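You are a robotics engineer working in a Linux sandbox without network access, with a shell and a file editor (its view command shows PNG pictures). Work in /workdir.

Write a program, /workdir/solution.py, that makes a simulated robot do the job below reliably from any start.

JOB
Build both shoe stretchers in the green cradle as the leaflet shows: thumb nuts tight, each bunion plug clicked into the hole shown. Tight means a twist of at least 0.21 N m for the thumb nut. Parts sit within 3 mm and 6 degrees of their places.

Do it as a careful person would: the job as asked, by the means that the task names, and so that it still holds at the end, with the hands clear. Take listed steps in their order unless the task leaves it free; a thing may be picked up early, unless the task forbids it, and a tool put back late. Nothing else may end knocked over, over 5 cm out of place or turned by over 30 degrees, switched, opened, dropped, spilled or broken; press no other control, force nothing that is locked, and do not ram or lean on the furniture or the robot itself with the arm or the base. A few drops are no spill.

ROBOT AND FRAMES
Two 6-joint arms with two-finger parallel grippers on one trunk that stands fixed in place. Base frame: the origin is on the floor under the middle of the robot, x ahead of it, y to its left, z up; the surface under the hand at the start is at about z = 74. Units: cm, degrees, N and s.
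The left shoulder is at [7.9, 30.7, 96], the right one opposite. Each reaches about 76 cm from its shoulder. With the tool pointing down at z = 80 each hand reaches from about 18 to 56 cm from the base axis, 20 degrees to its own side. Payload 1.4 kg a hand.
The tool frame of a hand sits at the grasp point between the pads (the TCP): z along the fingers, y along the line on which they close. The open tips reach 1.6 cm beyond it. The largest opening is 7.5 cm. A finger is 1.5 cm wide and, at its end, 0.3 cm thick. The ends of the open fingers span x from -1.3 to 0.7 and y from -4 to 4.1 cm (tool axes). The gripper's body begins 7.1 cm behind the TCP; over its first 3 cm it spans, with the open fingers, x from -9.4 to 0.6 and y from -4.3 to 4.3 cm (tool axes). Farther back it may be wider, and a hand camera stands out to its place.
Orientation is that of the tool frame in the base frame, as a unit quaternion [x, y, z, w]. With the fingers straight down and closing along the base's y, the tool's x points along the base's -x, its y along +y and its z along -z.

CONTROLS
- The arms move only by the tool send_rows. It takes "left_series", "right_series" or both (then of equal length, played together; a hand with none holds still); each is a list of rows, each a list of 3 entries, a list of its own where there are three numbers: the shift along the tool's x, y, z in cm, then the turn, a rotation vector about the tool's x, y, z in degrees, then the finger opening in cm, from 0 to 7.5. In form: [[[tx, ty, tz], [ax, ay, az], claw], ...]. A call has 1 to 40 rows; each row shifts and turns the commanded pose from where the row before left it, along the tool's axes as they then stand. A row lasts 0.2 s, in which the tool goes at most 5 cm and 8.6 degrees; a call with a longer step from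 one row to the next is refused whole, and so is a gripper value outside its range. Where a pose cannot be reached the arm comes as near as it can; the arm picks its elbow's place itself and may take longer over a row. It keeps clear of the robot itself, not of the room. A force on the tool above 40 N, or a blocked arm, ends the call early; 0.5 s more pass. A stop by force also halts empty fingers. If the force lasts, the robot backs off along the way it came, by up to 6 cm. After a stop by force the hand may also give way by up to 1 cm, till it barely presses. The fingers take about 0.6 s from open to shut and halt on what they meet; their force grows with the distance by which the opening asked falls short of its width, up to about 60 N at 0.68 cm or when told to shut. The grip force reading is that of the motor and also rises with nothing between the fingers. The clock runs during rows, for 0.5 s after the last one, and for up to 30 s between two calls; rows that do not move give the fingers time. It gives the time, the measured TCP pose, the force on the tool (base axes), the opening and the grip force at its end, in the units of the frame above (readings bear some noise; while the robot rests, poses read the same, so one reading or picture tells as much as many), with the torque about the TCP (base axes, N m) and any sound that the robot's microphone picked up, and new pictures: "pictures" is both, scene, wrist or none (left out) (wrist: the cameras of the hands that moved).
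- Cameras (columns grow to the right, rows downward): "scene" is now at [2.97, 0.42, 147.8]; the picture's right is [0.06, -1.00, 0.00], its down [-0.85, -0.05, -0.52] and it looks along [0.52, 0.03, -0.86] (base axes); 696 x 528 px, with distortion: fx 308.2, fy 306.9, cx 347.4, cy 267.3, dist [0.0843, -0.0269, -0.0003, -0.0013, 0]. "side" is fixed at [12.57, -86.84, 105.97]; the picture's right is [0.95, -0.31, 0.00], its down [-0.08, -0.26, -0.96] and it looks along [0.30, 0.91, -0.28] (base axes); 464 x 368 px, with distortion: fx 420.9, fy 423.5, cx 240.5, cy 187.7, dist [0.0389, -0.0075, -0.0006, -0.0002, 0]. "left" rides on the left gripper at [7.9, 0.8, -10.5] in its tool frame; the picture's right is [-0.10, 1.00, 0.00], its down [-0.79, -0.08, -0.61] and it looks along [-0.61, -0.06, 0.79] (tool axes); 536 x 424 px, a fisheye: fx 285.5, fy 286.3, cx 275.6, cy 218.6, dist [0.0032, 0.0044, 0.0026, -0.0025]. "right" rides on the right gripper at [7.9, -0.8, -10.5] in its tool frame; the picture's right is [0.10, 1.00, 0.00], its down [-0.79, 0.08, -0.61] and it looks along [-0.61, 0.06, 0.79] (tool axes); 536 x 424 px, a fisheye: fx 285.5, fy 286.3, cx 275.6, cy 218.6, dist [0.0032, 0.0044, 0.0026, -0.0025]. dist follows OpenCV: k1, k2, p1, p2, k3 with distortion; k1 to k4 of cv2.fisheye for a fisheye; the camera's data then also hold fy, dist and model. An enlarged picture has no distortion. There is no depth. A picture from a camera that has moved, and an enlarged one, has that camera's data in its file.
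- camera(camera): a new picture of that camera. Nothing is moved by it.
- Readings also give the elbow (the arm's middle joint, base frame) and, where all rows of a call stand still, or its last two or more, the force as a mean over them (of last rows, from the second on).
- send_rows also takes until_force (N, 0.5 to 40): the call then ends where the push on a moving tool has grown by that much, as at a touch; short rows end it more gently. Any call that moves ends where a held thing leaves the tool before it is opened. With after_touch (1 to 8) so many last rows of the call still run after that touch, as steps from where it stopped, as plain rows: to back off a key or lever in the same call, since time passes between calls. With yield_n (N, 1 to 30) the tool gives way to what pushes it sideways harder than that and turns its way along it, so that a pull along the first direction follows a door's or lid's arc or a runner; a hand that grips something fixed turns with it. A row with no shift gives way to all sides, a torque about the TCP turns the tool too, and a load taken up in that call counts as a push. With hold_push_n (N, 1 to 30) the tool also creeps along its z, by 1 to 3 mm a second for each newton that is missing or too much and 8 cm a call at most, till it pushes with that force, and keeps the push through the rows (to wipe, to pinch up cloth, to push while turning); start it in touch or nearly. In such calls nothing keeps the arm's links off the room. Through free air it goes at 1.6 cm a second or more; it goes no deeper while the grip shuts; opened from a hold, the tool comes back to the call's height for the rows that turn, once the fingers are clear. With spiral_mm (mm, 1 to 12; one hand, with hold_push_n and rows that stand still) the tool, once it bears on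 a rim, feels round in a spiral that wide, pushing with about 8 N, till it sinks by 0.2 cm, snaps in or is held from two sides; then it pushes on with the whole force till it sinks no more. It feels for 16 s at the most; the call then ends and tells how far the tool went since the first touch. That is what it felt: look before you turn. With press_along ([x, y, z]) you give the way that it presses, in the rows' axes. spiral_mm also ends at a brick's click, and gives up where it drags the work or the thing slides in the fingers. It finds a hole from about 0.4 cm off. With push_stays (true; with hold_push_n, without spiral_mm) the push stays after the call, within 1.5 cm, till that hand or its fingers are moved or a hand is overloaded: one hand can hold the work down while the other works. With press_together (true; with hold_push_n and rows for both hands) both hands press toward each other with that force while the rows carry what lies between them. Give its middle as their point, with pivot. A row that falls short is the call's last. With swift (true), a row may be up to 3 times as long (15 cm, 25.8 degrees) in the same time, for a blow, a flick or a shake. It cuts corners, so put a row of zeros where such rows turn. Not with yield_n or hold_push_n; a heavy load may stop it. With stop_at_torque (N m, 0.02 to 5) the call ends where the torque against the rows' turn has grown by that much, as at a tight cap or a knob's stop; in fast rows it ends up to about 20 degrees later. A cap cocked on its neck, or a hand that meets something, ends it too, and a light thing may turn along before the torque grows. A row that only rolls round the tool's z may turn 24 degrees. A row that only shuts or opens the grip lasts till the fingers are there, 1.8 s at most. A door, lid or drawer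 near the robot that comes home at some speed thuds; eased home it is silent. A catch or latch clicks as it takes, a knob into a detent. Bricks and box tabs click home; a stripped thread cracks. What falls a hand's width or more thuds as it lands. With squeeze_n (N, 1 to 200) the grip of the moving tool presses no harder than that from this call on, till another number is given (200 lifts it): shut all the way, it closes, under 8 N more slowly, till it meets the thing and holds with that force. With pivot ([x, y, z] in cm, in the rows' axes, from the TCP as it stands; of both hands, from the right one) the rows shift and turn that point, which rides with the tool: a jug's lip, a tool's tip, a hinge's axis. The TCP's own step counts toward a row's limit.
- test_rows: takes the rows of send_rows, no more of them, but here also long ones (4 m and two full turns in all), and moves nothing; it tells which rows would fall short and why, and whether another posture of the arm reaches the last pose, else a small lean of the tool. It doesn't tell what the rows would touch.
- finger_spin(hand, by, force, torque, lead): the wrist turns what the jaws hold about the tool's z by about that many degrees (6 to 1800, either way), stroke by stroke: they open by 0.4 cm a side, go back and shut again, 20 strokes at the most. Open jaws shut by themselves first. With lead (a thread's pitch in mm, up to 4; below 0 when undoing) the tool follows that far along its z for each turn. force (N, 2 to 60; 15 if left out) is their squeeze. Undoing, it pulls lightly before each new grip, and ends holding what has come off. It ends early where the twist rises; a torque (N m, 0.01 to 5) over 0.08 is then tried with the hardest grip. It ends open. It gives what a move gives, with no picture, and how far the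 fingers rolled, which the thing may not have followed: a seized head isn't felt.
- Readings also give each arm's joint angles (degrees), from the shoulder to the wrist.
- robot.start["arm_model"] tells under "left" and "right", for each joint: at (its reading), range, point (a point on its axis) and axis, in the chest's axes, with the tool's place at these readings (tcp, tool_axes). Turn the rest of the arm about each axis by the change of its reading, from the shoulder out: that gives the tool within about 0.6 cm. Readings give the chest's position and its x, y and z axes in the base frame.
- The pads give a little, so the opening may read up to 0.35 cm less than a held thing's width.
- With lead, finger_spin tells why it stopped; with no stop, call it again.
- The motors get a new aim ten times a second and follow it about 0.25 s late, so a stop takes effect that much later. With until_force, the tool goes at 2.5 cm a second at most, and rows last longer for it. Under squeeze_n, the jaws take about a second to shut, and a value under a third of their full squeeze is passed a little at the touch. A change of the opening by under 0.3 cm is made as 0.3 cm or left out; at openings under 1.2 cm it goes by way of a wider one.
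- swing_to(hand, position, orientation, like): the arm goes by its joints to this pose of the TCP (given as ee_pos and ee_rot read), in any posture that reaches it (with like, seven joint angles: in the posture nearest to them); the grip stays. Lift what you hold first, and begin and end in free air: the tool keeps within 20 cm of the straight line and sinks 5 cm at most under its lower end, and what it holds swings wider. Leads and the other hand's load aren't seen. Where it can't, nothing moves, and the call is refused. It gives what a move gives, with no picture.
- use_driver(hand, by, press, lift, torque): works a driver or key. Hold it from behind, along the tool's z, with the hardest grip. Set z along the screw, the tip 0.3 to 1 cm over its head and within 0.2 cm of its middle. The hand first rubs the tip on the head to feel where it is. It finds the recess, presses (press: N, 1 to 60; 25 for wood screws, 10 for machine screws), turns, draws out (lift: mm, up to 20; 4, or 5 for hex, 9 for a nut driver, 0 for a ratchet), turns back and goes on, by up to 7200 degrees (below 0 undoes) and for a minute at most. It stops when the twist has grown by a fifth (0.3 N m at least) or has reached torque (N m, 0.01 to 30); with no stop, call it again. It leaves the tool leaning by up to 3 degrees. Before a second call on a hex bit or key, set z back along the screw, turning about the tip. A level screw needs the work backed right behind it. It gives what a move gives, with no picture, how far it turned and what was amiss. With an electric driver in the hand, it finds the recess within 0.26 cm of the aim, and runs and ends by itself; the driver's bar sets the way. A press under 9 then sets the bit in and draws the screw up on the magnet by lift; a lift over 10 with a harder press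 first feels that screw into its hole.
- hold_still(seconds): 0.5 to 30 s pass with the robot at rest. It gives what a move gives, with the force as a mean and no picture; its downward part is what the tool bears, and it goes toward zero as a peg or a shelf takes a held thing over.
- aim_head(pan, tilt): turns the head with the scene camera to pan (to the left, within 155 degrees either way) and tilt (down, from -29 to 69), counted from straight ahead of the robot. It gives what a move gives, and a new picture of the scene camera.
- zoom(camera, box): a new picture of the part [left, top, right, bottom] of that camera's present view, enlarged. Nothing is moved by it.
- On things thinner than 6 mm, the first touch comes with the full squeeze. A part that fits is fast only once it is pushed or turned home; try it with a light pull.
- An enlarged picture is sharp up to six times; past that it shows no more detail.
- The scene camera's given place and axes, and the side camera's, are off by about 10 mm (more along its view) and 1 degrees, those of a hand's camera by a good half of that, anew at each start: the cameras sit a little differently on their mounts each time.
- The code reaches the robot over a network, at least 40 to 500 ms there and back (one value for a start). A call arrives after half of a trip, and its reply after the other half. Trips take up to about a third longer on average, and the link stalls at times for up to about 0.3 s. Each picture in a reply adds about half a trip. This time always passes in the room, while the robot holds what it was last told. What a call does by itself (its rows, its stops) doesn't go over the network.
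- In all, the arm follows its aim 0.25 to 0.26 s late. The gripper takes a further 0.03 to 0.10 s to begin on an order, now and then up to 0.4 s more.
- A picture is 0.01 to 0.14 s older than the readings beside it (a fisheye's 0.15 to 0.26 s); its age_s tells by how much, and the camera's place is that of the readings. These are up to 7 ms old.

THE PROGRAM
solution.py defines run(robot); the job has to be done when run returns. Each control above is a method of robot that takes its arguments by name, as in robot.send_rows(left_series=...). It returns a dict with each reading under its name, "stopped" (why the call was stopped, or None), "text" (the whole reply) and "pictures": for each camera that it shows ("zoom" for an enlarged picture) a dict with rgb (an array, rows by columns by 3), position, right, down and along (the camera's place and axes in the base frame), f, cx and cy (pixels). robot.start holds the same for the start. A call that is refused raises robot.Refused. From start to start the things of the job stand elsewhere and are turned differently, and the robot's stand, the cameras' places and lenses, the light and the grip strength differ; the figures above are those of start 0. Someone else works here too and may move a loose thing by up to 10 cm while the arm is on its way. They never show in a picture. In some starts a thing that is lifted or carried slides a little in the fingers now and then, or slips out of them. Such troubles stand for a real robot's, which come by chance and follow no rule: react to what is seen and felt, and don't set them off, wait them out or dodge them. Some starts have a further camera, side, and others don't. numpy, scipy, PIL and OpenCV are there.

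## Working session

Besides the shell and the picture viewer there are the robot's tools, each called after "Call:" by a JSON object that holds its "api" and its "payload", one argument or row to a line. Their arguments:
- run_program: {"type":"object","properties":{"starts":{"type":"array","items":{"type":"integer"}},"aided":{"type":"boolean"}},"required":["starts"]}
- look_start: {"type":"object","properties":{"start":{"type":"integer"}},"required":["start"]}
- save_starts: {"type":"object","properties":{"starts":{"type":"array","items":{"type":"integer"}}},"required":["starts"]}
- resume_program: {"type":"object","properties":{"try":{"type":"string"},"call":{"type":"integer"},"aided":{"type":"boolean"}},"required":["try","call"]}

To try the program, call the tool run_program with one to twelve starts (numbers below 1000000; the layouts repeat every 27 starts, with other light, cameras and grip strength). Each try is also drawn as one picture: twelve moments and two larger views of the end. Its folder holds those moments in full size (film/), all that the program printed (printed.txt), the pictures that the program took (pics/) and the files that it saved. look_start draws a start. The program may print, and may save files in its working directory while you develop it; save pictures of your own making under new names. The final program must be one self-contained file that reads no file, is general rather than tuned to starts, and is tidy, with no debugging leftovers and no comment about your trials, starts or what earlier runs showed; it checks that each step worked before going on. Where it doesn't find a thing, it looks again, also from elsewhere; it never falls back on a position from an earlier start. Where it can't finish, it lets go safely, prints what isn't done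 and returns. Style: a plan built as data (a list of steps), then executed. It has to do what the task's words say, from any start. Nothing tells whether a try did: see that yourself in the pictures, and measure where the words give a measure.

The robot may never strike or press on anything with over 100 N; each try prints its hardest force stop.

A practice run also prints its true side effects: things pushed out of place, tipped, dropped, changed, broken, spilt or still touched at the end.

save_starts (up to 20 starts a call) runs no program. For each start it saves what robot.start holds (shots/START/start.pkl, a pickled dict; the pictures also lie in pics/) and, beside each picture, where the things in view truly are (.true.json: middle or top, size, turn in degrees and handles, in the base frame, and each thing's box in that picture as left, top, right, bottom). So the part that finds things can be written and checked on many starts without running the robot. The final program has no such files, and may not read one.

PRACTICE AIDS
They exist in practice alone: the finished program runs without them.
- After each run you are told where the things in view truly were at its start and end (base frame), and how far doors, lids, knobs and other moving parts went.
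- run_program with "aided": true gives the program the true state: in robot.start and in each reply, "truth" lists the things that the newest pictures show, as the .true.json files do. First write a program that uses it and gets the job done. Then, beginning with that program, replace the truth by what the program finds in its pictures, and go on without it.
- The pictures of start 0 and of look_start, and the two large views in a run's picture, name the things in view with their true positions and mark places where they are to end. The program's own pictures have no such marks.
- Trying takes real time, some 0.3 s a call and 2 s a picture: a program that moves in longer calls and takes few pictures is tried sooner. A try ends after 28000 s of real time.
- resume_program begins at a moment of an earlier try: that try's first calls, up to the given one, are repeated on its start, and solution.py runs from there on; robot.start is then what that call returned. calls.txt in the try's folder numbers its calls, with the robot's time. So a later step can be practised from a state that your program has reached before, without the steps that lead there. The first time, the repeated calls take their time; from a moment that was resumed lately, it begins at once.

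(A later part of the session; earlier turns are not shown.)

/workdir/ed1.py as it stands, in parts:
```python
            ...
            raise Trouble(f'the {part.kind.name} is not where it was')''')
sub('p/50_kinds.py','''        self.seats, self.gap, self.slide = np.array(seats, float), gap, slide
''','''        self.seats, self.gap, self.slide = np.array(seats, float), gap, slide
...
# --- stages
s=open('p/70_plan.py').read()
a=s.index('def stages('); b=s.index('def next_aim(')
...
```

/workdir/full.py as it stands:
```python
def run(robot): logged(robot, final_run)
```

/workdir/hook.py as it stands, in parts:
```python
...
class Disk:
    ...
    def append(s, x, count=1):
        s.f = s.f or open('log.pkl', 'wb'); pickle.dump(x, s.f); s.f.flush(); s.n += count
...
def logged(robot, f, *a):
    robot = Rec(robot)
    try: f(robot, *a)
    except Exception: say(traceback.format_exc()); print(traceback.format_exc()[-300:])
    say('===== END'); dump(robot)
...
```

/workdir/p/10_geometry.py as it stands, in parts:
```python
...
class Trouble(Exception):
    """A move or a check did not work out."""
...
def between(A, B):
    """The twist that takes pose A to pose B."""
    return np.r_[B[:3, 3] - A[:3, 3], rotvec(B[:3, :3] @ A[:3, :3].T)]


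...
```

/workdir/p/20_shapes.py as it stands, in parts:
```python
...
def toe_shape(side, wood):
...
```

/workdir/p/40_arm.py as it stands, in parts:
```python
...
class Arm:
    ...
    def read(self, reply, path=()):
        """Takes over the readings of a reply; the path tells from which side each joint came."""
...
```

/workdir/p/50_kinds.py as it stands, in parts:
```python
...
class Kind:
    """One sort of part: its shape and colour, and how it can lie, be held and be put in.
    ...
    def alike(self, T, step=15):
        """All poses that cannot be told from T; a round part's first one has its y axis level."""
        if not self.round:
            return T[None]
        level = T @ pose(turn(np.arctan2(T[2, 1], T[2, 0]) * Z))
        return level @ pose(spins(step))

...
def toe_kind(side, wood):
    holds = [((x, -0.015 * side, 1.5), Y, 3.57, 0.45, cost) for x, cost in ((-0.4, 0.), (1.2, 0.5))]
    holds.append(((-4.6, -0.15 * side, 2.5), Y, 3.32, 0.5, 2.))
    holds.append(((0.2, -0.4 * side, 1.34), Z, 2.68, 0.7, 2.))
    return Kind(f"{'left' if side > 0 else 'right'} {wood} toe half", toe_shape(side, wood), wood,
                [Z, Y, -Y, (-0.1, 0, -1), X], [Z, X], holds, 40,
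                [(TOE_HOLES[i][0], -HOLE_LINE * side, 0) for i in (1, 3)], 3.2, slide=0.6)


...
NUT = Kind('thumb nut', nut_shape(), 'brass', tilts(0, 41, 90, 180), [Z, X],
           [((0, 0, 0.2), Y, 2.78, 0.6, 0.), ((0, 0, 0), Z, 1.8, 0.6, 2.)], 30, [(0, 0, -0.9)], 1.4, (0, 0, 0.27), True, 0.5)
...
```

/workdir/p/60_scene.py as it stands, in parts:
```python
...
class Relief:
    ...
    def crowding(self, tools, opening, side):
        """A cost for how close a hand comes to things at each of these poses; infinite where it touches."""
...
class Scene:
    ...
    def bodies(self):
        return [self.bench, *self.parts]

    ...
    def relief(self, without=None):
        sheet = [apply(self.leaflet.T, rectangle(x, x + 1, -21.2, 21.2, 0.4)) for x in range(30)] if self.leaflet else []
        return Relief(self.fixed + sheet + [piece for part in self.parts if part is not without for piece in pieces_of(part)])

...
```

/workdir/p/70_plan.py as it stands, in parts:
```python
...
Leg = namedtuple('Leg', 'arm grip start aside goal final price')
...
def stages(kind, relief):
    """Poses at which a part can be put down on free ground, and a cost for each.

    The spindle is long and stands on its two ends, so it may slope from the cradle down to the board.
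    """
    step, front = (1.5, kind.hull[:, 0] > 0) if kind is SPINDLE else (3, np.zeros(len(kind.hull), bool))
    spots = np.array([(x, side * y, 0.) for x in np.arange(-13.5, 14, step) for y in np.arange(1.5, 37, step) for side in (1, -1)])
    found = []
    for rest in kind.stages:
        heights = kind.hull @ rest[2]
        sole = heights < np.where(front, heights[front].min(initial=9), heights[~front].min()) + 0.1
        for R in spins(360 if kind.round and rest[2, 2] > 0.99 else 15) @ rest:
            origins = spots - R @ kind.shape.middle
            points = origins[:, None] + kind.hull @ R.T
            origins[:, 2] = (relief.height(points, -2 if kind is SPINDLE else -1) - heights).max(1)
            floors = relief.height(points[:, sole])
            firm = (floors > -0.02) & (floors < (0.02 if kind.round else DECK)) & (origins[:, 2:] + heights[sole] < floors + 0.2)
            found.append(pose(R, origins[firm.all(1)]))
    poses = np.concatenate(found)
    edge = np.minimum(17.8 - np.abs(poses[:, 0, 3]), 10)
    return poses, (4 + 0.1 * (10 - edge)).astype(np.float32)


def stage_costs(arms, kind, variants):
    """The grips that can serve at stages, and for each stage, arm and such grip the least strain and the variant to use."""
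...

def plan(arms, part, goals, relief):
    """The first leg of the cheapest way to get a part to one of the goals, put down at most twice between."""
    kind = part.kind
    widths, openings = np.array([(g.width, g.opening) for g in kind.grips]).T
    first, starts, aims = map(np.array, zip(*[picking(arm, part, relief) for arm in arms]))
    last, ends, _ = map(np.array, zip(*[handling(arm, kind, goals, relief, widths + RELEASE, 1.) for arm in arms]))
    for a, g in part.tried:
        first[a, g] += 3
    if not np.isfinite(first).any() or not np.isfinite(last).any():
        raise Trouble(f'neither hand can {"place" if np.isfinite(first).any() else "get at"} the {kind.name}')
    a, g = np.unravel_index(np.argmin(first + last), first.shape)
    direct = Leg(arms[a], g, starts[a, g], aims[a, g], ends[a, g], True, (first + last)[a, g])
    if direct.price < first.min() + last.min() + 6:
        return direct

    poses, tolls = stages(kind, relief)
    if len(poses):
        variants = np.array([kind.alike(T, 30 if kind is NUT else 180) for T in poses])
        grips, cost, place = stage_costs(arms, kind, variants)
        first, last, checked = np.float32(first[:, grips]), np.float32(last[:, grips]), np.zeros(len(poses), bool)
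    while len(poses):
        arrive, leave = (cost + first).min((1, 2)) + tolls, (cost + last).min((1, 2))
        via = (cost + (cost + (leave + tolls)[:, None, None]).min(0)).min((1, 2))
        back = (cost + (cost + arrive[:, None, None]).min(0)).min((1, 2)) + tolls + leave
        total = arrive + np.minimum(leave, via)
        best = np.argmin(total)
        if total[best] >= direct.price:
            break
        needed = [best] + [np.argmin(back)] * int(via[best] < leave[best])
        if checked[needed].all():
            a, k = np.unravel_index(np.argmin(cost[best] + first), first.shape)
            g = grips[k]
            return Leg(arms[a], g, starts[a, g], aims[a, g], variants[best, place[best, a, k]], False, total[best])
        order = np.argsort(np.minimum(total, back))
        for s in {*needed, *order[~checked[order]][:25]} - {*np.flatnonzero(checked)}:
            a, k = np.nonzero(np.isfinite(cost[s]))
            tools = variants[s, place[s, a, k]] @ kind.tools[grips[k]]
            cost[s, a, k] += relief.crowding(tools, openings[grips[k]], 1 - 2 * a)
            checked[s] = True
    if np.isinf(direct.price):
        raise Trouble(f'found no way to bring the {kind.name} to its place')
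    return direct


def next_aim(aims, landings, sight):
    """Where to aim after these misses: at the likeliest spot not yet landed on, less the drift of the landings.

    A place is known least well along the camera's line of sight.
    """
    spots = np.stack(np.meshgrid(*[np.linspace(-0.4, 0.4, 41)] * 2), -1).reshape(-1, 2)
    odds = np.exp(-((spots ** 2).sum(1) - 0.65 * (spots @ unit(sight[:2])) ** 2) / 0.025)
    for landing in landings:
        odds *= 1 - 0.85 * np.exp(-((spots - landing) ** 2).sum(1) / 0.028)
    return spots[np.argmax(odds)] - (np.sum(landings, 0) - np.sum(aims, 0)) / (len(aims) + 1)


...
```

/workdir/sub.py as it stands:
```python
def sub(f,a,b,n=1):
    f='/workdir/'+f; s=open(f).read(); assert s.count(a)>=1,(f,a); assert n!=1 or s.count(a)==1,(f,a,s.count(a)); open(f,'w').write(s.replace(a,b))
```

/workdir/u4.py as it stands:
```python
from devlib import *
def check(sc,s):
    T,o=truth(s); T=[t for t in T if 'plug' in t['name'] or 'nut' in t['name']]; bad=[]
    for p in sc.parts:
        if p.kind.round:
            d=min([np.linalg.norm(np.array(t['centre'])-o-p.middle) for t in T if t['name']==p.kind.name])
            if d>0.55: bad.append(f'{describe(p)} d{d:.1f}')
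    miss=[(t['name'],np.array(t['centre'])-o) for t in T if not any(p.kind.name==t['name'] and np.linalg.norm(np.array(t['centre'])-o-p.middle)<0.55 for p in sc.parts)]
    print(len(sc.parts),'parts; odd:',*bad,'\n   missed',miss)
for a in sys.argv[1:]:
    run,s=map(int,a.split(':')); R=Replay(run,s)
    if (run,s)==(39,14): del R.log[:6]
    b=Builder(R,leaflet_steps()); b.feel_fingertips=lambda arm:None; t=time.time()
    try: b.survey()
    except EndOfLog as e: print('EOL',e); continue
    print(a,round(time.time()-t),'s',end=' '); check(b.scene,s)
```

```bash
cd /workdir && cat > ed3.py <<'EOF'
from sub import sub
s=open('p/70_plan.py').read()
a=s.index('    poses, tolls = stages(kind, relief)\n'); b=s.index('def next_aim')
new='''    poses, tolls = stages(kind, relief)
    variants = np.array([kind.alike(T, 30 if kind is NUT else 180) for T in poses])
    grips, cost, place = stage_costs(arms, kind, variants)
    first, last, checked = np.float32(first[:, grips]), np.float32(last[:, grips]), np.zeros(len(poses), bool)
    while True:
        way, price = cheapest_way(first, cost, tolls, last)
        if price >= direct.price or all(checked[ranked[0]] for ranked in way):
            break
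        for s in {s for ranked in way for s in ranked[~checked[ranked]][:15]}:
            a, k = np.nonzero(np.isfinite(cost[s]))
            tools = variants[s, place[s, a, k]] @ kind.tools[grips[k]]
            cost[s, a, k] += relief.crowding(tools, openings[grips[k]], 1 - 2 * a)
            checked[s] = True
    if way and price < direct.price:
        s = way[0][0]
        a, k = np.unravel_index(np.argmin(cost[s] + first), first.shape)
        return Leg(arms[a], grips[k], starts[a, grips[k]], aims[a, grips[k]], variants[s, place[s, a, k]], False, price)
    if np.isinf(direct.price):
        raise Trouble(f'found no way to bring the {kind.name} to its place')
    return direct


'''
s=s[:a]+new+s[b:]
s=s.replace('''def plan(arms, part, goals, relief):
    """The first leg of the cheapest way to get a part to one of the goals, put down at most twice between."""
''','''def cheapest_way(first, cost, tolls, last):
    """For each of up to three stops between the first grip and the last, the stages from the best on; and the price."""
    onward, holding = [], last
    for _ in range(3):
        onward.append((cost + holding).min((1, 2)) + tolls)
        holding = np.minimum(last, (cost + onward[-1][:, None, None]).min(0))
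    way, taking = [], first
    for rest in onward[::-1]:
        through = (cost + taking).min((1, 2)) + rest
        if through.min() >= (taking + last).min():
            break
        way.append(np.argsort(through))
        taking = cost[way[-1][0]]
    return way, (first + holding).min()


def plan(arms, part, goals, relief):
    """The first leg of the cheapest way to get a part to one of the goals, put down between as need be."""
''')
s=s.replace('''    poses = np.concatenate(found)
    edge =''','''    poses = np.concatenate(found)
    if not len(poses):
        raise Trouble(f'found no free ground for the {kind.name}')
    edge =''')
open('p/70_plan.py','w').write(s)
sub('p/50_kinds.py',"(-0.1, 0, -1), X], [Z, X], holds","(-0.1, 0, -1), X], [Z, X, side * Y], holds")
EOF
PYTHONPATH=. python3 ed3.py; time python3 w6.py 2>&1 | tail -90
```

```text
spindle        [ -0.74 -18.3    3.2 ] tilt   0.1 yaw -178.6 m 0.60 n 196
  0.7s right STAGE spindle        [ -1.5  -15.     4.19] tilt   5.0 yaw   90.0 m 0.00 n 0 price 7.9 lean 10 5 mid [-1.   0.   1.4]
  0.0s right final spindle        [-1.52 -6.2   4.6 ] tilt   0.0 yaw    0.0 m 0.00 n 0 price 1.2 lean 30 25 mid [-1.   0.   1.4]
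right beech to [10.49 17.11  1.63] tilt  91.1 yaw   -9.2 m 0.70 n 105
  1.5s left STAGE right beech to [ 1.5  22.5   1.79] tilt  90.0 yaw  105.0 m 0.00 n 0 price 28.9 lean 25 25 mid [0.2  0.4  1.34]
  1.3s left STAGE right beech to [-4.5  34.5   6.65] tilt  90.0 yaw   15.0 m 0.00 n 0 price 19.6 lean 35 55 mid [0.2  0.4  1.34]
  1.3s left STAGE right beech to [ 1.5 25.5  1.8] tilt   0.0 yaw  -75.0 m 0.00 n 0 price 9.9 lean 55 35 mid [-0.4   0.01  1.5 ]
  0.0s left final right beech to [8.64 3.57 4.4 ] tilt   0.0 yaw    0.0 m 0.00 n 0 price 2.6 lean 20 20 mid [1.2  0.01 1.5 ]
right beech to [ 4.   22.    1.79] tilt  90.0 yaw    0.0 m 0.70 n 105
    found no way to bring the right beech toe half to its place
right beech to [ 4.   22.    1.79] tilt  90.0 yaw   70.0 m 0.70 n 105
    found no way to bring the right beech toe half to its place
right beech to [ 4.   22.    1.79] tilt  90.0 yaw  140.0 m 0.70 n 105
  1.3s left STAGE right beech to [ -7.5  -19.5    6.65] tilt  90.0 yaw  -30.0 m 0.00 n 0 price 19.6 lean 40 50 mid [0.2  0.4  1.34]
  1.3s right STAGE right beech to [ -7.5 -19.5   1.8] tilt   0.0 yaw -135.0 m 0.00 n 0 price 8.9 lean 50 40 mid [-0.4   0.01  1.5 ]
  0.0s left final right beech to [8.64 3.57 4.4 ] tilt   0.0 yaw    0.0 m 0.00 n 0 price 2.6 lean 20 20 mid [1.2  0.01 1.5 ]
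right beech to [ 4.   22.    1.79] tilt  90.0 yaw -150.0 m 0.70 n 105
  1.3s left STAGE right beech to [ -7.5  -19.5    6.65] tilt  90.0 yaw  -30.0 m 0.00 n 0 price 19.6 lean 40 50 mid [0.2  0.4  1.34]
  1.3s right STAGE right beech to [ -7.5 -19.5   1.8] tilt   0.0 yaw -135.0 m 0.00 n 0 price 8.9 lean 50 40 mid [-0.4   0.01  1.5 ]
  0.0s left final right beech to [8.64 3.57 4.4 ] tilt   0.0 yaw    0.0 m 0.00 n 0 price 2.6 lean 20 20 mid [1.2  0.01 1.5 ]
right beech to [ 4.   22.    1.79] tilt  90.0 yaw  -80.0 m 0.70 n 105
  1.5s left STAGE right beech to [ 4.5  19.5   6.65] tilt  90.0 yaw   30.0 m 0.00 n 0 price 19.7 lean 30 60 mid [0.2  0.4  1.34]
  1.3s left STAGE right beech to [ 1.5 25.5  1.8] tilt   0.0 yaw  -75.0 m 0.00 n 0 price 9.9 lean 55 35 mid [-0.4   0.01  1.5 ]
  0.0s left final right beech to [8.64 3.57 4.4 ] tilt   0.0 yaw    0.0 m 0.00 n 0 price 2.6 lean 20 20 mid [1.2  0.01 1.5 ]
right beech to [ 4.   22.    1.79] tilt  90.0 yaw    0.0 m 0.70 n 105
  1.5s left STAGE right beech to [ 1.5  28.5   1.79] tilt  90.0 yaw  -75.0 m 0.00 n 0 price 27.5 lean 10 10 mid [0.2  0.4  1.34]
  1.5s left STAGE right beech to [ 1.5  16.5   6.65] tilt  90.0 yaw  -75.0 m 0.00 n 0 price 19.3 lean 35 55 mid [0.2  0.4  1.34]
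  1.3s left STAGE right beech to [ 1.5 22.5  1.8] tilt   0.0 yaw  105.0 m 0.00 n 0 price 8.9 lean 50 40 mid [-0.4   0.01  1.5 ]
  0.0s left final right beech to [8.64 3.57 4.4 ] tilt   0.0 yaw    0.0 m 0.00 n 0 price 2.6 lean 20 20 mid [1.2  0.01 1.5 ]
right beech to [ 4.   22.    1.79] tilt  90.0 yaw   70.0 m 0.70 n 105
  1.5s left STAGE right beech to [ 1.5  28.5   1.79] tilt  90.0 yaw  -75.0 m 0.00 n 0 price 27.5 lean 10 10 mid [0.2  0.4  1.34]
  1.5s left STAGE right beech to [ 1.5  16.5   6.65] tilt  90.0 yaw  -75.0 m 0.00 n 0 price 19.3 lean 35 55 mid [0.2  0.4  1.34]
  1.3s left STAGE right beech to [ 1.5 22.5  1.8] tilt   0.0 yaw  105.0 m 0.00 n 0 price 8.9 lean 50 40 mid [-0.4   0.01  1.5 ]
  0.0s left final right beech to [8.64 3.57 4.4 ] tilt   0.0 yaw    0.0 m 0.00 n 0 price 2.6 lean 20 20 mid [1.2  0.01 1.5 ]
right beech to [ 4.   22.    1.79] tilt  90.0 yaw  140.0 m 0.70 n 105
  1.4s left STAGE right beech to [ 4.5  28.5   6.65] tilt  90.0 yaw    0.0 m 0.00 n 0 price 19.6 lean 35 55 mid [0.2  0.4  1.34]
  1.2s left STAGE right beech to [ 1.5 25.5  1.8] tilt   0.0 yaw  -75.0 m 0.00 n 0 price 9.9 lean 55 35 mid [-0.4   0.01  1.5 ]
  0.0s left final right beech to [8.64 3.57 4.4 ] tilt   0.0 yaw    0.0 m 0.00 n 0 price 2.6 lean 20 20 mid [1.2  0.01 1.5 ]
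right beech to [ 4.   22.    1.79] tilt  90.0 yaw -150.0 m 0.70 n 105
  1.3s left STAGE right beech to [ 4.5  28.5   6.65] tilt  90.0 yaw    0.0 m 0.00 n 0 price 19.6 lean 35 55 mid [0.2  0.4  1.34]
  1.3s left STAGE right beech to [ 1.5 25.5  1.8] tilt   0.0 yaw  -75.0 m 0.00 n 0 price 9.9 lean 55 35 mid [-0.4   0.01  1.5 ]
  0.0s left final right beech to [8.64 3.57 4.4 ] tilt   0.0 yaw    0.0 m 0.00 n 0 price 2.6 lean 20 20 mid [1.2  0.01 1.5 ]
right beech to [ 4.   22.    1.79] tilt  90.0 yaw  -80.0 m 0.70 n 105
  1.3s left STAGE right beech to [ 1.5  31.5   6.65] tilt  90.0 yaw    0.0 m 0.00 n 0 price 19.8 lean 25 65 mid [0.2  0.4  1.34]
  1.3s left STAGE right beech to [ 1.5 25.5  1.8] tilt   0.0 yaw  -75.0 m 0.00 n 0 price 9.9 lean 55 35 mid [-0.4   0.01  1.5 ]
  0.0s left final right beech to [8.64 3.57 4.4 ] tilt   0.0 yaw    0.0 m 0.00 n 0 price 2.6 lean 20 20 mid [1.2  0.01 1.5 ]
right beech to [ 4.   22.    1.43] tilt 174.3 yaw  180.0 m 0.70 n 105
  1.4s left STAGE right beech to [-4.5  25.5   6.65] tilt  90.0 yaw  -75.0 m 0.00 n 0 price 16.7 lean 36 60 mid [-0.4   0.01  1.5 ]
  1.3s left STAGE right beech to [-10.5 -22.5   1.8] tilt   0.0 yaw -150.0 m 0.00 n 0 price 9.8 lean 35 55 mid [-0.4   0.01  1.5 ]
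  0.0s left final right beech to [8.64 3.57 4.4 ] tilt   0.0 yaw    0.0 m 0.00 n 0 price 2.6 lean 20 20 mid [1.2  0.01 1.5 ]
right beech to [ 4.   22.    1.43] tilt 174.3 yaw -110.0 m 0.70 n 105
  1.5s left STAGE right beech to [-4.5  25.5   6.65] tilt  90.0 yaw  -75.0 m 0.00 n 0 price 16.7 lean 36 60 mid [-0.4   0.01  1.5 ]
  1.3s left STAGE right beech to [-10.5 -22.5   1.8] tilt   0.0 yaw -150.0 m 0.00 n 0 price 9.8 lean 35 55 mid [-0.4   0.01  1.5 ]
  0.0s left final right beech to [8.64 3.57 4.4 ] tilt   0.0 yaw    0.0 m 0.00 n 0 price 2.6 lean 20 20 mid [1.2  0.01 1.5 ]
right beech to [ 4.   22.    1.43] tilt 174.3 yaw  -40.0 m 0.70 n 105
    found no way to bring the right beech toe half to its place
right beech to [ 4.   22.    1.43] tilt 174.3 yaw   30.0 m 0.70 n 105
    found no way to bring the right beech toe half to its place
right beech to [ 4.   22.    1.43] tilt 174.3 yaw  100.0 m 0.70 n 105
  1.7s left STAGE right beech to [-4.5  25.5   6.65] tilt  90.0 yaw  -75.0 m 0.00 n 0 price 17.3 lean 36 60 mid [-0.4   0.01  1.5 ]
  1.3s left STAGE right beech to [-10.5 -22.5   1.8] tilt   0.0 yaw -150.0 m 0.00 n 0 price 9.8 lean 35 55 mid [-0.4   0.01  1.5 ]
  0.0s left final right beech to [8.64 3.57 4.4 ] tilt   0.0 yaw    0.0 m 0.00 n 0 price 2.6 lean 20 20 mid [1.2  0.01 1.5 ]
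real	0m44.562s
user	0m43.648s
sys	0m4.459s
```

```bash
cd /workdir && PYTHONPATH=. python3 -c "
from sub import sub
sub('p/50_kinds.py','''    return Kind(f\"{'left' if side > 0 else 'right'} {wood} toe half\", toe_shape(side, wood), wood,
                [Z, Y, -Y, (-0.1, 0, -1), X], [Z, X, side * Y], holds, 40,''','''    rests = [Z, Y, -Y, (-0.1, 0, -1), X]
    return Kind(f\"{'left' if side > 0 else 'right'} {wood} toe half\", toe_shape(side, wood), wood, rests, rests, holds, 40,''')
"; (python3 u4.py 43:0 43:1 43:2 43:4 43:5 43:7 > /tmp/a.txt 2>&1 &); python3 w6.py 2>&1 | grep -c "no way"; python3 u4.py 43:8 43:10 43:11 43:14 43:15 2>&1; sleep 20; cat /tmp/a.txt
```

```text
0
43:8 37 s 17 parts; odd: large bunion p [ -1.92 -34.77   0.97] tilt  39.0 yaw   62.2 m 0.83 n 28 d9.5 
   missed []
43:10 36 s 17 parts; odd: small bunion p [ 18.26 -43.45   0.3 ] tilt  52.0 yaw  149.4 m 0.74 n 15 d0.8 large bunion p [ -4.38 -45.19   0.23] tilt   0.1 yaw   73.0 m 0.82 n 27 d12.5 
   missed [('small bunion plug', array([ 17.6, -43.5,   0.8]))]
43:11 31 s 17 parts; odd: large bunion p [-12.92 -34.77   0.96] tilt  38.9 yaw   37.9 m 0.83 n 28 d10.8 
   missed []
43:14 23 s 17 parts; odd: large bunion p [ -6.63 -37.96   1.38] tilt  38.9 yaw   31.1 m 0.73 n 27 d11.3 
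   missed []
43:15 28 s 17 parts; odd: large bunion p [ 14.5  -42.34   0.96] tilt  39.0 yaw   65.2 m 0.84 n 23 d11.6 
   missed []
43:0 24 s 17 parts; odd: thumb nut      [ 6.83 42.84  1.5 ] tilt  40.6 yaw  114.7 m 0.56 n 44 d0.8 large bunion p [ -9.99 -26.32   0.97] tilt  38.8 yaw   35.4 m 0.83 n 27 d12.9 
   missed [('thumb nut', array([ 7.1, 43.3,  0.9]))]
43:1 25 s 17 parts; odd: small bunion p [10.85 43.86  0.06] tilt  46.0 yaw -148.7 m 0.75 n 10 d1.1 large bunion p [ -9.35 -49.32   0.09] tilt  39.1 yaw   36.1 m 0.84 n 27 d24.3 
   missed [('small bunion plug', array([10.4, 43.2,  0.8]))]
43:2 32 s 17 parts; odd: large bunion p [ 17.69 -34.72   1.1 ] tilt   0.1 yaw  -15.1 m 0.82 n 21 d19.0 
   missed []
43:4 36 s 17 parts; odd: large bunion p [ -9.83 -31.97   1.1 ] tilt   0.1 yaw  173.9 m 0.84 n 37 d7.1 
   missed []
43:5 35 s 17 parts; odd: large bunion p [ -6.59 -25.24   0.97] tilt  38.9 yaw   66.4 m 0.84 n 28 d11.6 
   missed []
43:7 35 s 17 parts; odd: large bunion p [ -9.88 -36.64   0.97] tilt  39.0 yaw   63.4 m 0.80 n 36 d15.0 
   missed []
```

```bash
cd /workdir && cat > e19.py <<'EOF'
def run(robot): logged(robot, resume, '/workdir/runs/043_start14/st/209.pkl', 3, 4)
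EOF
./mk e19.py; cat sx; ./sx 043_start14 | head -20
```

```text
#!/bin/bash
# one line a step
python3 - $1 <<'PY'
import sys,re
out=''
for l in open(f'/workdir/runs/{sys.argv[1]}/dev.txt'):
    m=re.match(r'\[(\d+)\] +(.*)',l)
    if not m:
        out+='\n'+l.rstrip()[:150]; continue
    n,t=m.groups()
    if t.startswith('====='): out+=f"\n[{n}] "+re.sub(r' clock.*','',t[6:]).replace('bunion plug in the ','').replace(' toe half','')+': '
    elif t.startswith('pick '): g=re.search(r'tilt +(\S+).* (left|right) (final|STAGE).*price (\S+) lean (\d+) (\d+) mid \[(.*)\]',t); out+=f"{g[3][0]}{g[2][0]}(t{float(g[1]):.0f} p{g[4]} {g[5]}/{g[6]}) "
    elif t.startswith('SINK'): out+='v'
    elif t.startswith('PUSH'): f=t.split()[1]; out+='' if f=='4' else f' {f}'+('!' if 'stopped' in t else '')
    elif 'heard' in t: out+=' <'+re.search(r'heard: ([^|]*)',t)[1].strip()+'>'
    elif t.startswith('STROKE'): g=re.search(r'\((\d+).*felt (\S+) .*nut \[ *(\S+) +(\S+) *\]',t); out+=f" {float(g[4]):.2f}:{float(g[2]):.2f}".replace('0.','.')+('' if g[1]=='40' else '@'+g[1])
    elif t.startswith('let go'): g=re.search(r'm (\S+) n \d+ \[ *(\S+) +(\S+) *\]',t); out+=f" go(m{g[1]} {g[2]},{g[3]}) " if float(g[2])<2 else f' down(m{g[1]}) '
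    elif 'TROUBLE' in t: out+=f"\n    [{n}] !! {t[13:170]}\n    "
    elif t.startswith(('NOTE','SEARCH','REFUSED','stopped')): out+=f" [{n} {t[:70]}] "
    elif t.startswith('INSPECT') and 'False' in t: out+='\n  '+t
print(out)
PY
v [34 NOTE lengthen right 0.39] v [44 NOTE lengthen left 0.15] 
[45] beech spindle: fl(t0 p0.0 0/0) v go(m0.58 0.1,-0.02) 
[71] cedar spindle: fl(t0 p0.5 20/20) v go(m0.52 0.1,-0.06) 
[102] left beech: fl(t0 p4.5 20/20) v go(m0.82 0.14,0.09) 
[131] right beech: fl(t0 p2.7 25/25)  [140 stopped send_rows stopped in row 7 (left hand): the held thing left th] 
    [140] !! Trouble the left arm stopped: stopped in row 7 (left hand): the held thing left the tool; the commanded pose is now the measured one | follow < lift < pick <
    
[147] right beech: fl(t0 p2.7 25/25)  [159 stopped send_rows stopped in row 10 (left hand): the held thing left t] 
    [159] !! Trouble the left arm stopped: stopped in row 10 (left hand): the held thing left the tool; the commanded pose is now the measured one | follow < travel < ins
    
[166] right beech:  [202 SEARCH right beech toe half 78 s] 
    [202] !! Trouble found no way to bring the right beech toe half to its place | plan < bring < do < attempt
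    
[209] right beech: 
    [209] !! Trouble found no way to bring the right beech toe half to its place | plan < bring < do < attempt
    
[211] right beech: 
    [211] !! Trouble found no way to bring the right beech toe half to its place | plan < bring < do < attempt
    
[213] right beech: 
```

Call:
{"api": "resume_program", "payload": {
  "try": "043_start14",
  "call": 209
}}

```text
start 14: the program ran to its end; ended at 497 s after 77 calls; force stops 0; side effects: none; picture: runs/044_start14/film.png
truly, at the start (base frame, cm): stretcher spindle middle [45.0, 38.0, 78.1], turned 0.0 degrees; left beech toe half middle [53.1, 53.9, 76.7], turned 0.0 degrees; right beech toe half middle [53.1, 46.2, 76.7], turned 0.0 degrees; beech heel block middle [34.7, 46.6, 76.3], turned 124.0 degrees; stretcher spindle middle [45.0, 1.0, 78.1], turned 0.0 degrees; left cedar toe half middle [53.1, -7.1, 76.7], turned 0.0 degrees; right cedar toe half middle [53.1, -14.8, 76.7], turned 0.0 degrees; cedar heel block middle [41.9, -6.6, 76.3], turned -83.0 degrees; thumb nut middle [27.7, 61.5, 75.8], turned -164.0 degrees; thumb nut middle [30.1, -12.5, 75.8], turned 41.0 degrees; small bunion plug middle [40.9, 49.7, 75.7], turned 11.0 degrees; small bunion plug middle [55.9, 63.0, 75.7], turned -3.0 degrees; small bunion plug middle [71.0, -7.9, 74.8], turned 136.0 degrees; small bunion plug middle [35.5, -11.9, 75.7], turned 157.0 degrees; large bunion plug middle [26.1, 37.0, 75.1], turned 146.0 degrees; large bunion plug middle [28.6, -23.2, 76.0], turned -78.0 degrees
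truly, at the end (base frame, cm): stretcher spindle middle [44.0, 25.7, 79.5], turned 0.0 degrees; left beech toe half middle [54.1, 28.3, 78.7], turned 0.0 degrees; right beech toe half middle [54.2, 23.1, 78.7], turned 1.0 degrees; beech heel block middle [34.7, 46.6, 76.3], turned 124.0 degrees; stretcher spindle middle [43.9, 13.3, 79.5], turned 0.0 degrees; left cedar toe half middle [53.1, -7.1, 76.7], turned 0.0 degrees; right cedar toe half middle [53.1, -14.8, 76.7], turned 0.0 degrees; cedar heel block middle [41.9, -6.6, 76.3], turned -83.0 degrees; thumb nut middle [27.7, 61.5, 75.8], turned -164.0 degrees; thumb nut middle [30.1, -12.5, 75.8], turned 41.0 degrees; small bunion plug middle [41.0, 49.7, 75.7], turned 12.0 degrees; small bunion plug middle [56.0, 63.0, 75.7], turned 6.0 degrees; small bunion plug middle [71.0, -7.9, 74.8], turned 136.0 degrees; small bunion plug middle [35.4, -11.9, 75.7], turned 159.0 degrees; large bunion plug middle [26.1, 37.0, 75.1], turned 146.0 degrees; large bunion plug middle [28.6, -23.2, 76.0], turned -78.0 degrees
```

```bash
cd /workdir && ./sx 044_start14; grep -E "pick|let go|TEXT" runs/044_start14/dev.txt | cut -c1-220
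```

```text
[209] right beech: Sl(t91 p28.9 25/25)  [212 NOTE forgot small bunion p [ 25.51 -27.4   -0.07] tilt  90.1 yaw -135.]  down(m0.61) Sl(t92 p19.7 25/65)  down(m0.67) Sl(t90 p8.9 50/40)  down(m0.66) fl(t0 p2.6 20/20) v go(m0.83 0.05,0.02) 
[286] END ['left cedar', 'right cedar', 'beech heel block', 'cedar heel block', 'beech thumb nut', 'cedar thumb nut', 'small left beech', 'small left cedar', 'small right beech', 'small right cedar', 'large left beech', 'large right cedar', 'large left cedar']: 
[286] END: 
[286] peak MB 270 cpu 15: 
[209] pick right beech to [10.49 17.11  1.63] tilt  91.1 yaw   -9.2 m 0.70 n 105 left STAGE [ 3.24 22.97  1.8 ] price 28.9 lean 25 25 mid [0.2  0.4  1.34] aside 0.0
[219] picked width 2.69 vs plan [-0.06  0.01 -0.02  0.6   0.13 -0.1 ]
[226] let go right beech to [ 1.36 22.5   1.66] tilt  91.7 yaw  105.2 m 0.61 n 170 [22.2  -0.73]
[226] pick right beech to [ 1.36 22.5   1.66] tilt  91.7 yaw  105.2 m 0.61 n 170 left STAGE [-6.24 33.22  6.65] price 19.7 lean 25 65 mid [0.2  0.4  1.34] aside 0.0
[236] picked width 2.69 vs plan [ 0.12  0.03 -0.15  0.25 -0.63  0.18]
[243] let go right beech to [-7.61 34.57  6.53] tilt  90.1 yaw -161.3 m 0.67 n 189 [33.88  6.39]
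[243] pick right beech to [-7.56 34.6   6.64] tilt  90.1 yaw   80.3 m 0.65 n 189 left STAGE [ 1.51 22.5   0.  ] price 8.9 lean 50 40 mid [-0.4   0.01  1.5 ] aside 0.0
[253] picked width 3.57 vs plan [-0.07  0.01 -0.02 -0.11 -0.2   0.27]
[260] let go right beech to [ 1.46 22.52  1.79] tilt   0.1 yaw  104.8 m 0.66 n 231 [22.43 -2.  ]
[260] pick right beech to [ 1.46 22.52  1.8 ] tilt   0.0 yaw  104.8 m 0.66 n 231 left final price 2.6 lean 20 20 mid [1.2  0.01 1.5 ] aside 0.0
[270] picked width 3.57 vs plan [-0.16 -0.01 -0.07 -0.15 -0.1   0.11]
[284] let go right beech to [8.7  3.54 3.82] tilt   0.3 yaw    0.5 m 0.83 n 256 [0.05 0.02]
```

View /workdir/runs/044_start14/film.png

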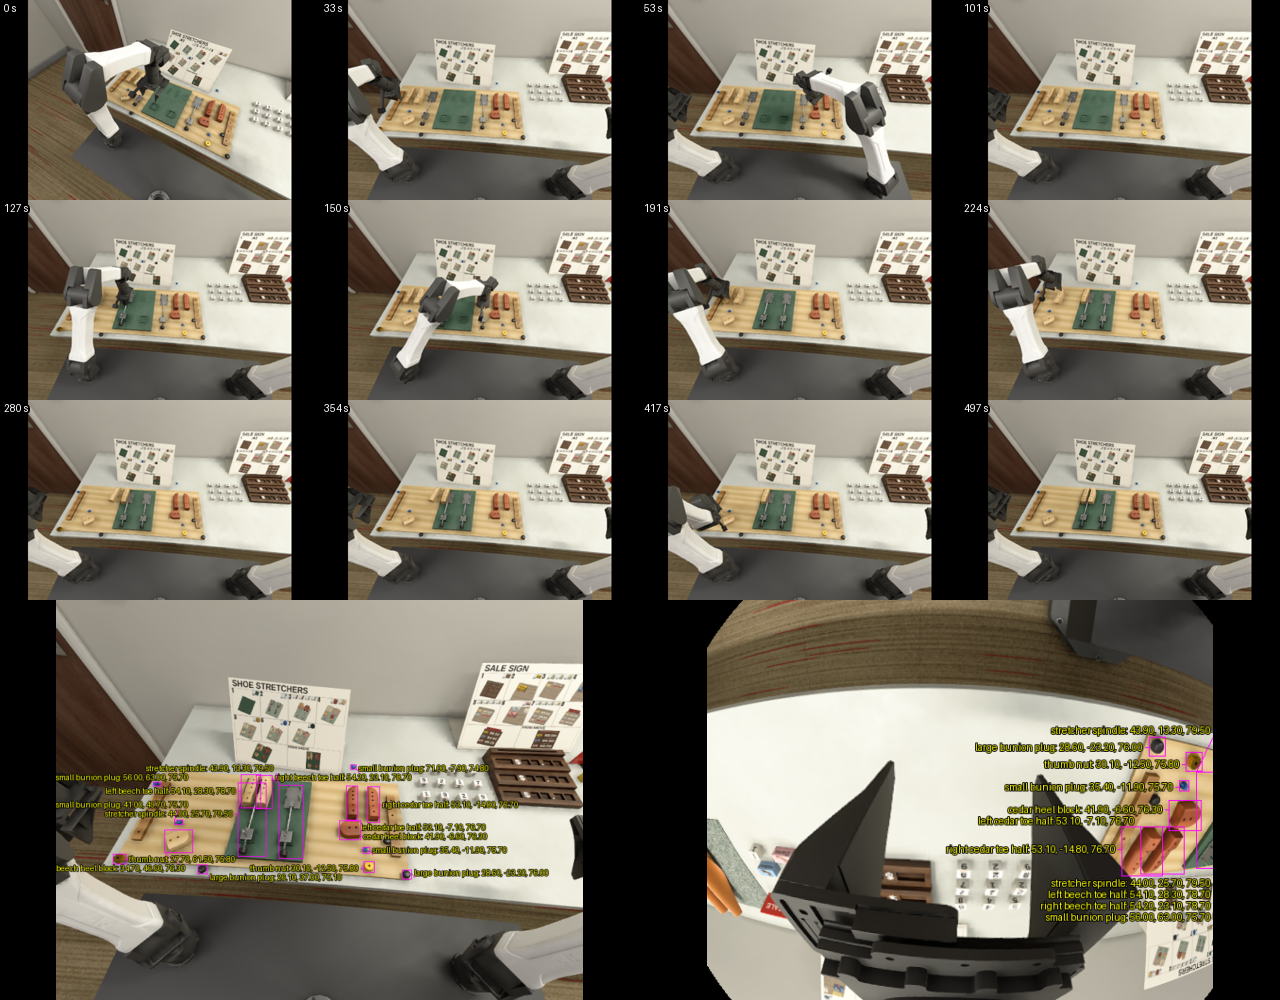

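```bash
cd /workdir && PYTHONPATH=. python3 -c "
from sub import sub
sub('p/60_scene.py','return [body for body in self.bodies() if body is not part]','return [body for body in (*self.bodies(), self.leaflet) if body is not part]')
"; grep -n "leaflet" p/[6-9]*.py | head -20; ./mk full.py; rm -rf p_bak5; cp -r p p_bak5
```

```text
p/60_scene.py:205:        self.bench, self.leaflet, self.parts, self.mistakes = Body(BENCH, np.eye(4)), None, [], []
p/60_scene.py:219:        sheet = [apply(self.leaflet.T, rectangle(x, x + 1, -21.2, 21.2, 0.4)) for x in range(30)] if self.leaflet else []
p/60_scene.py:222:    def find_leaflet(self, view):
p/60_scene.py:228:        self.leaflet = max(sheets, key=lambda sheet: sheet.match)
p/60_scene.py:231:        return [body for body in (*self.bodies(), self.leaflet) if body is not part]
p/60_scene.py:296:        hiders = [Body(b.shape, b.T, grow=0.25) for b in self.parts + [self.leaflet] if b]
p/80_job.py:62:                self.scene.find_leaflet(view)
p/80_job.py:91:        align([view], [self.scene.bench, *shown], [self.scene.leaflet], eye, held)
p/90_build.py:361:def leaflet_steps():
p/90_build.py:362:    """The job as the leaflet shows it, in its order. Each place is given in the frame of the part under it."""
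p/90_build.py:377:    steps = leaflet_steps()
```

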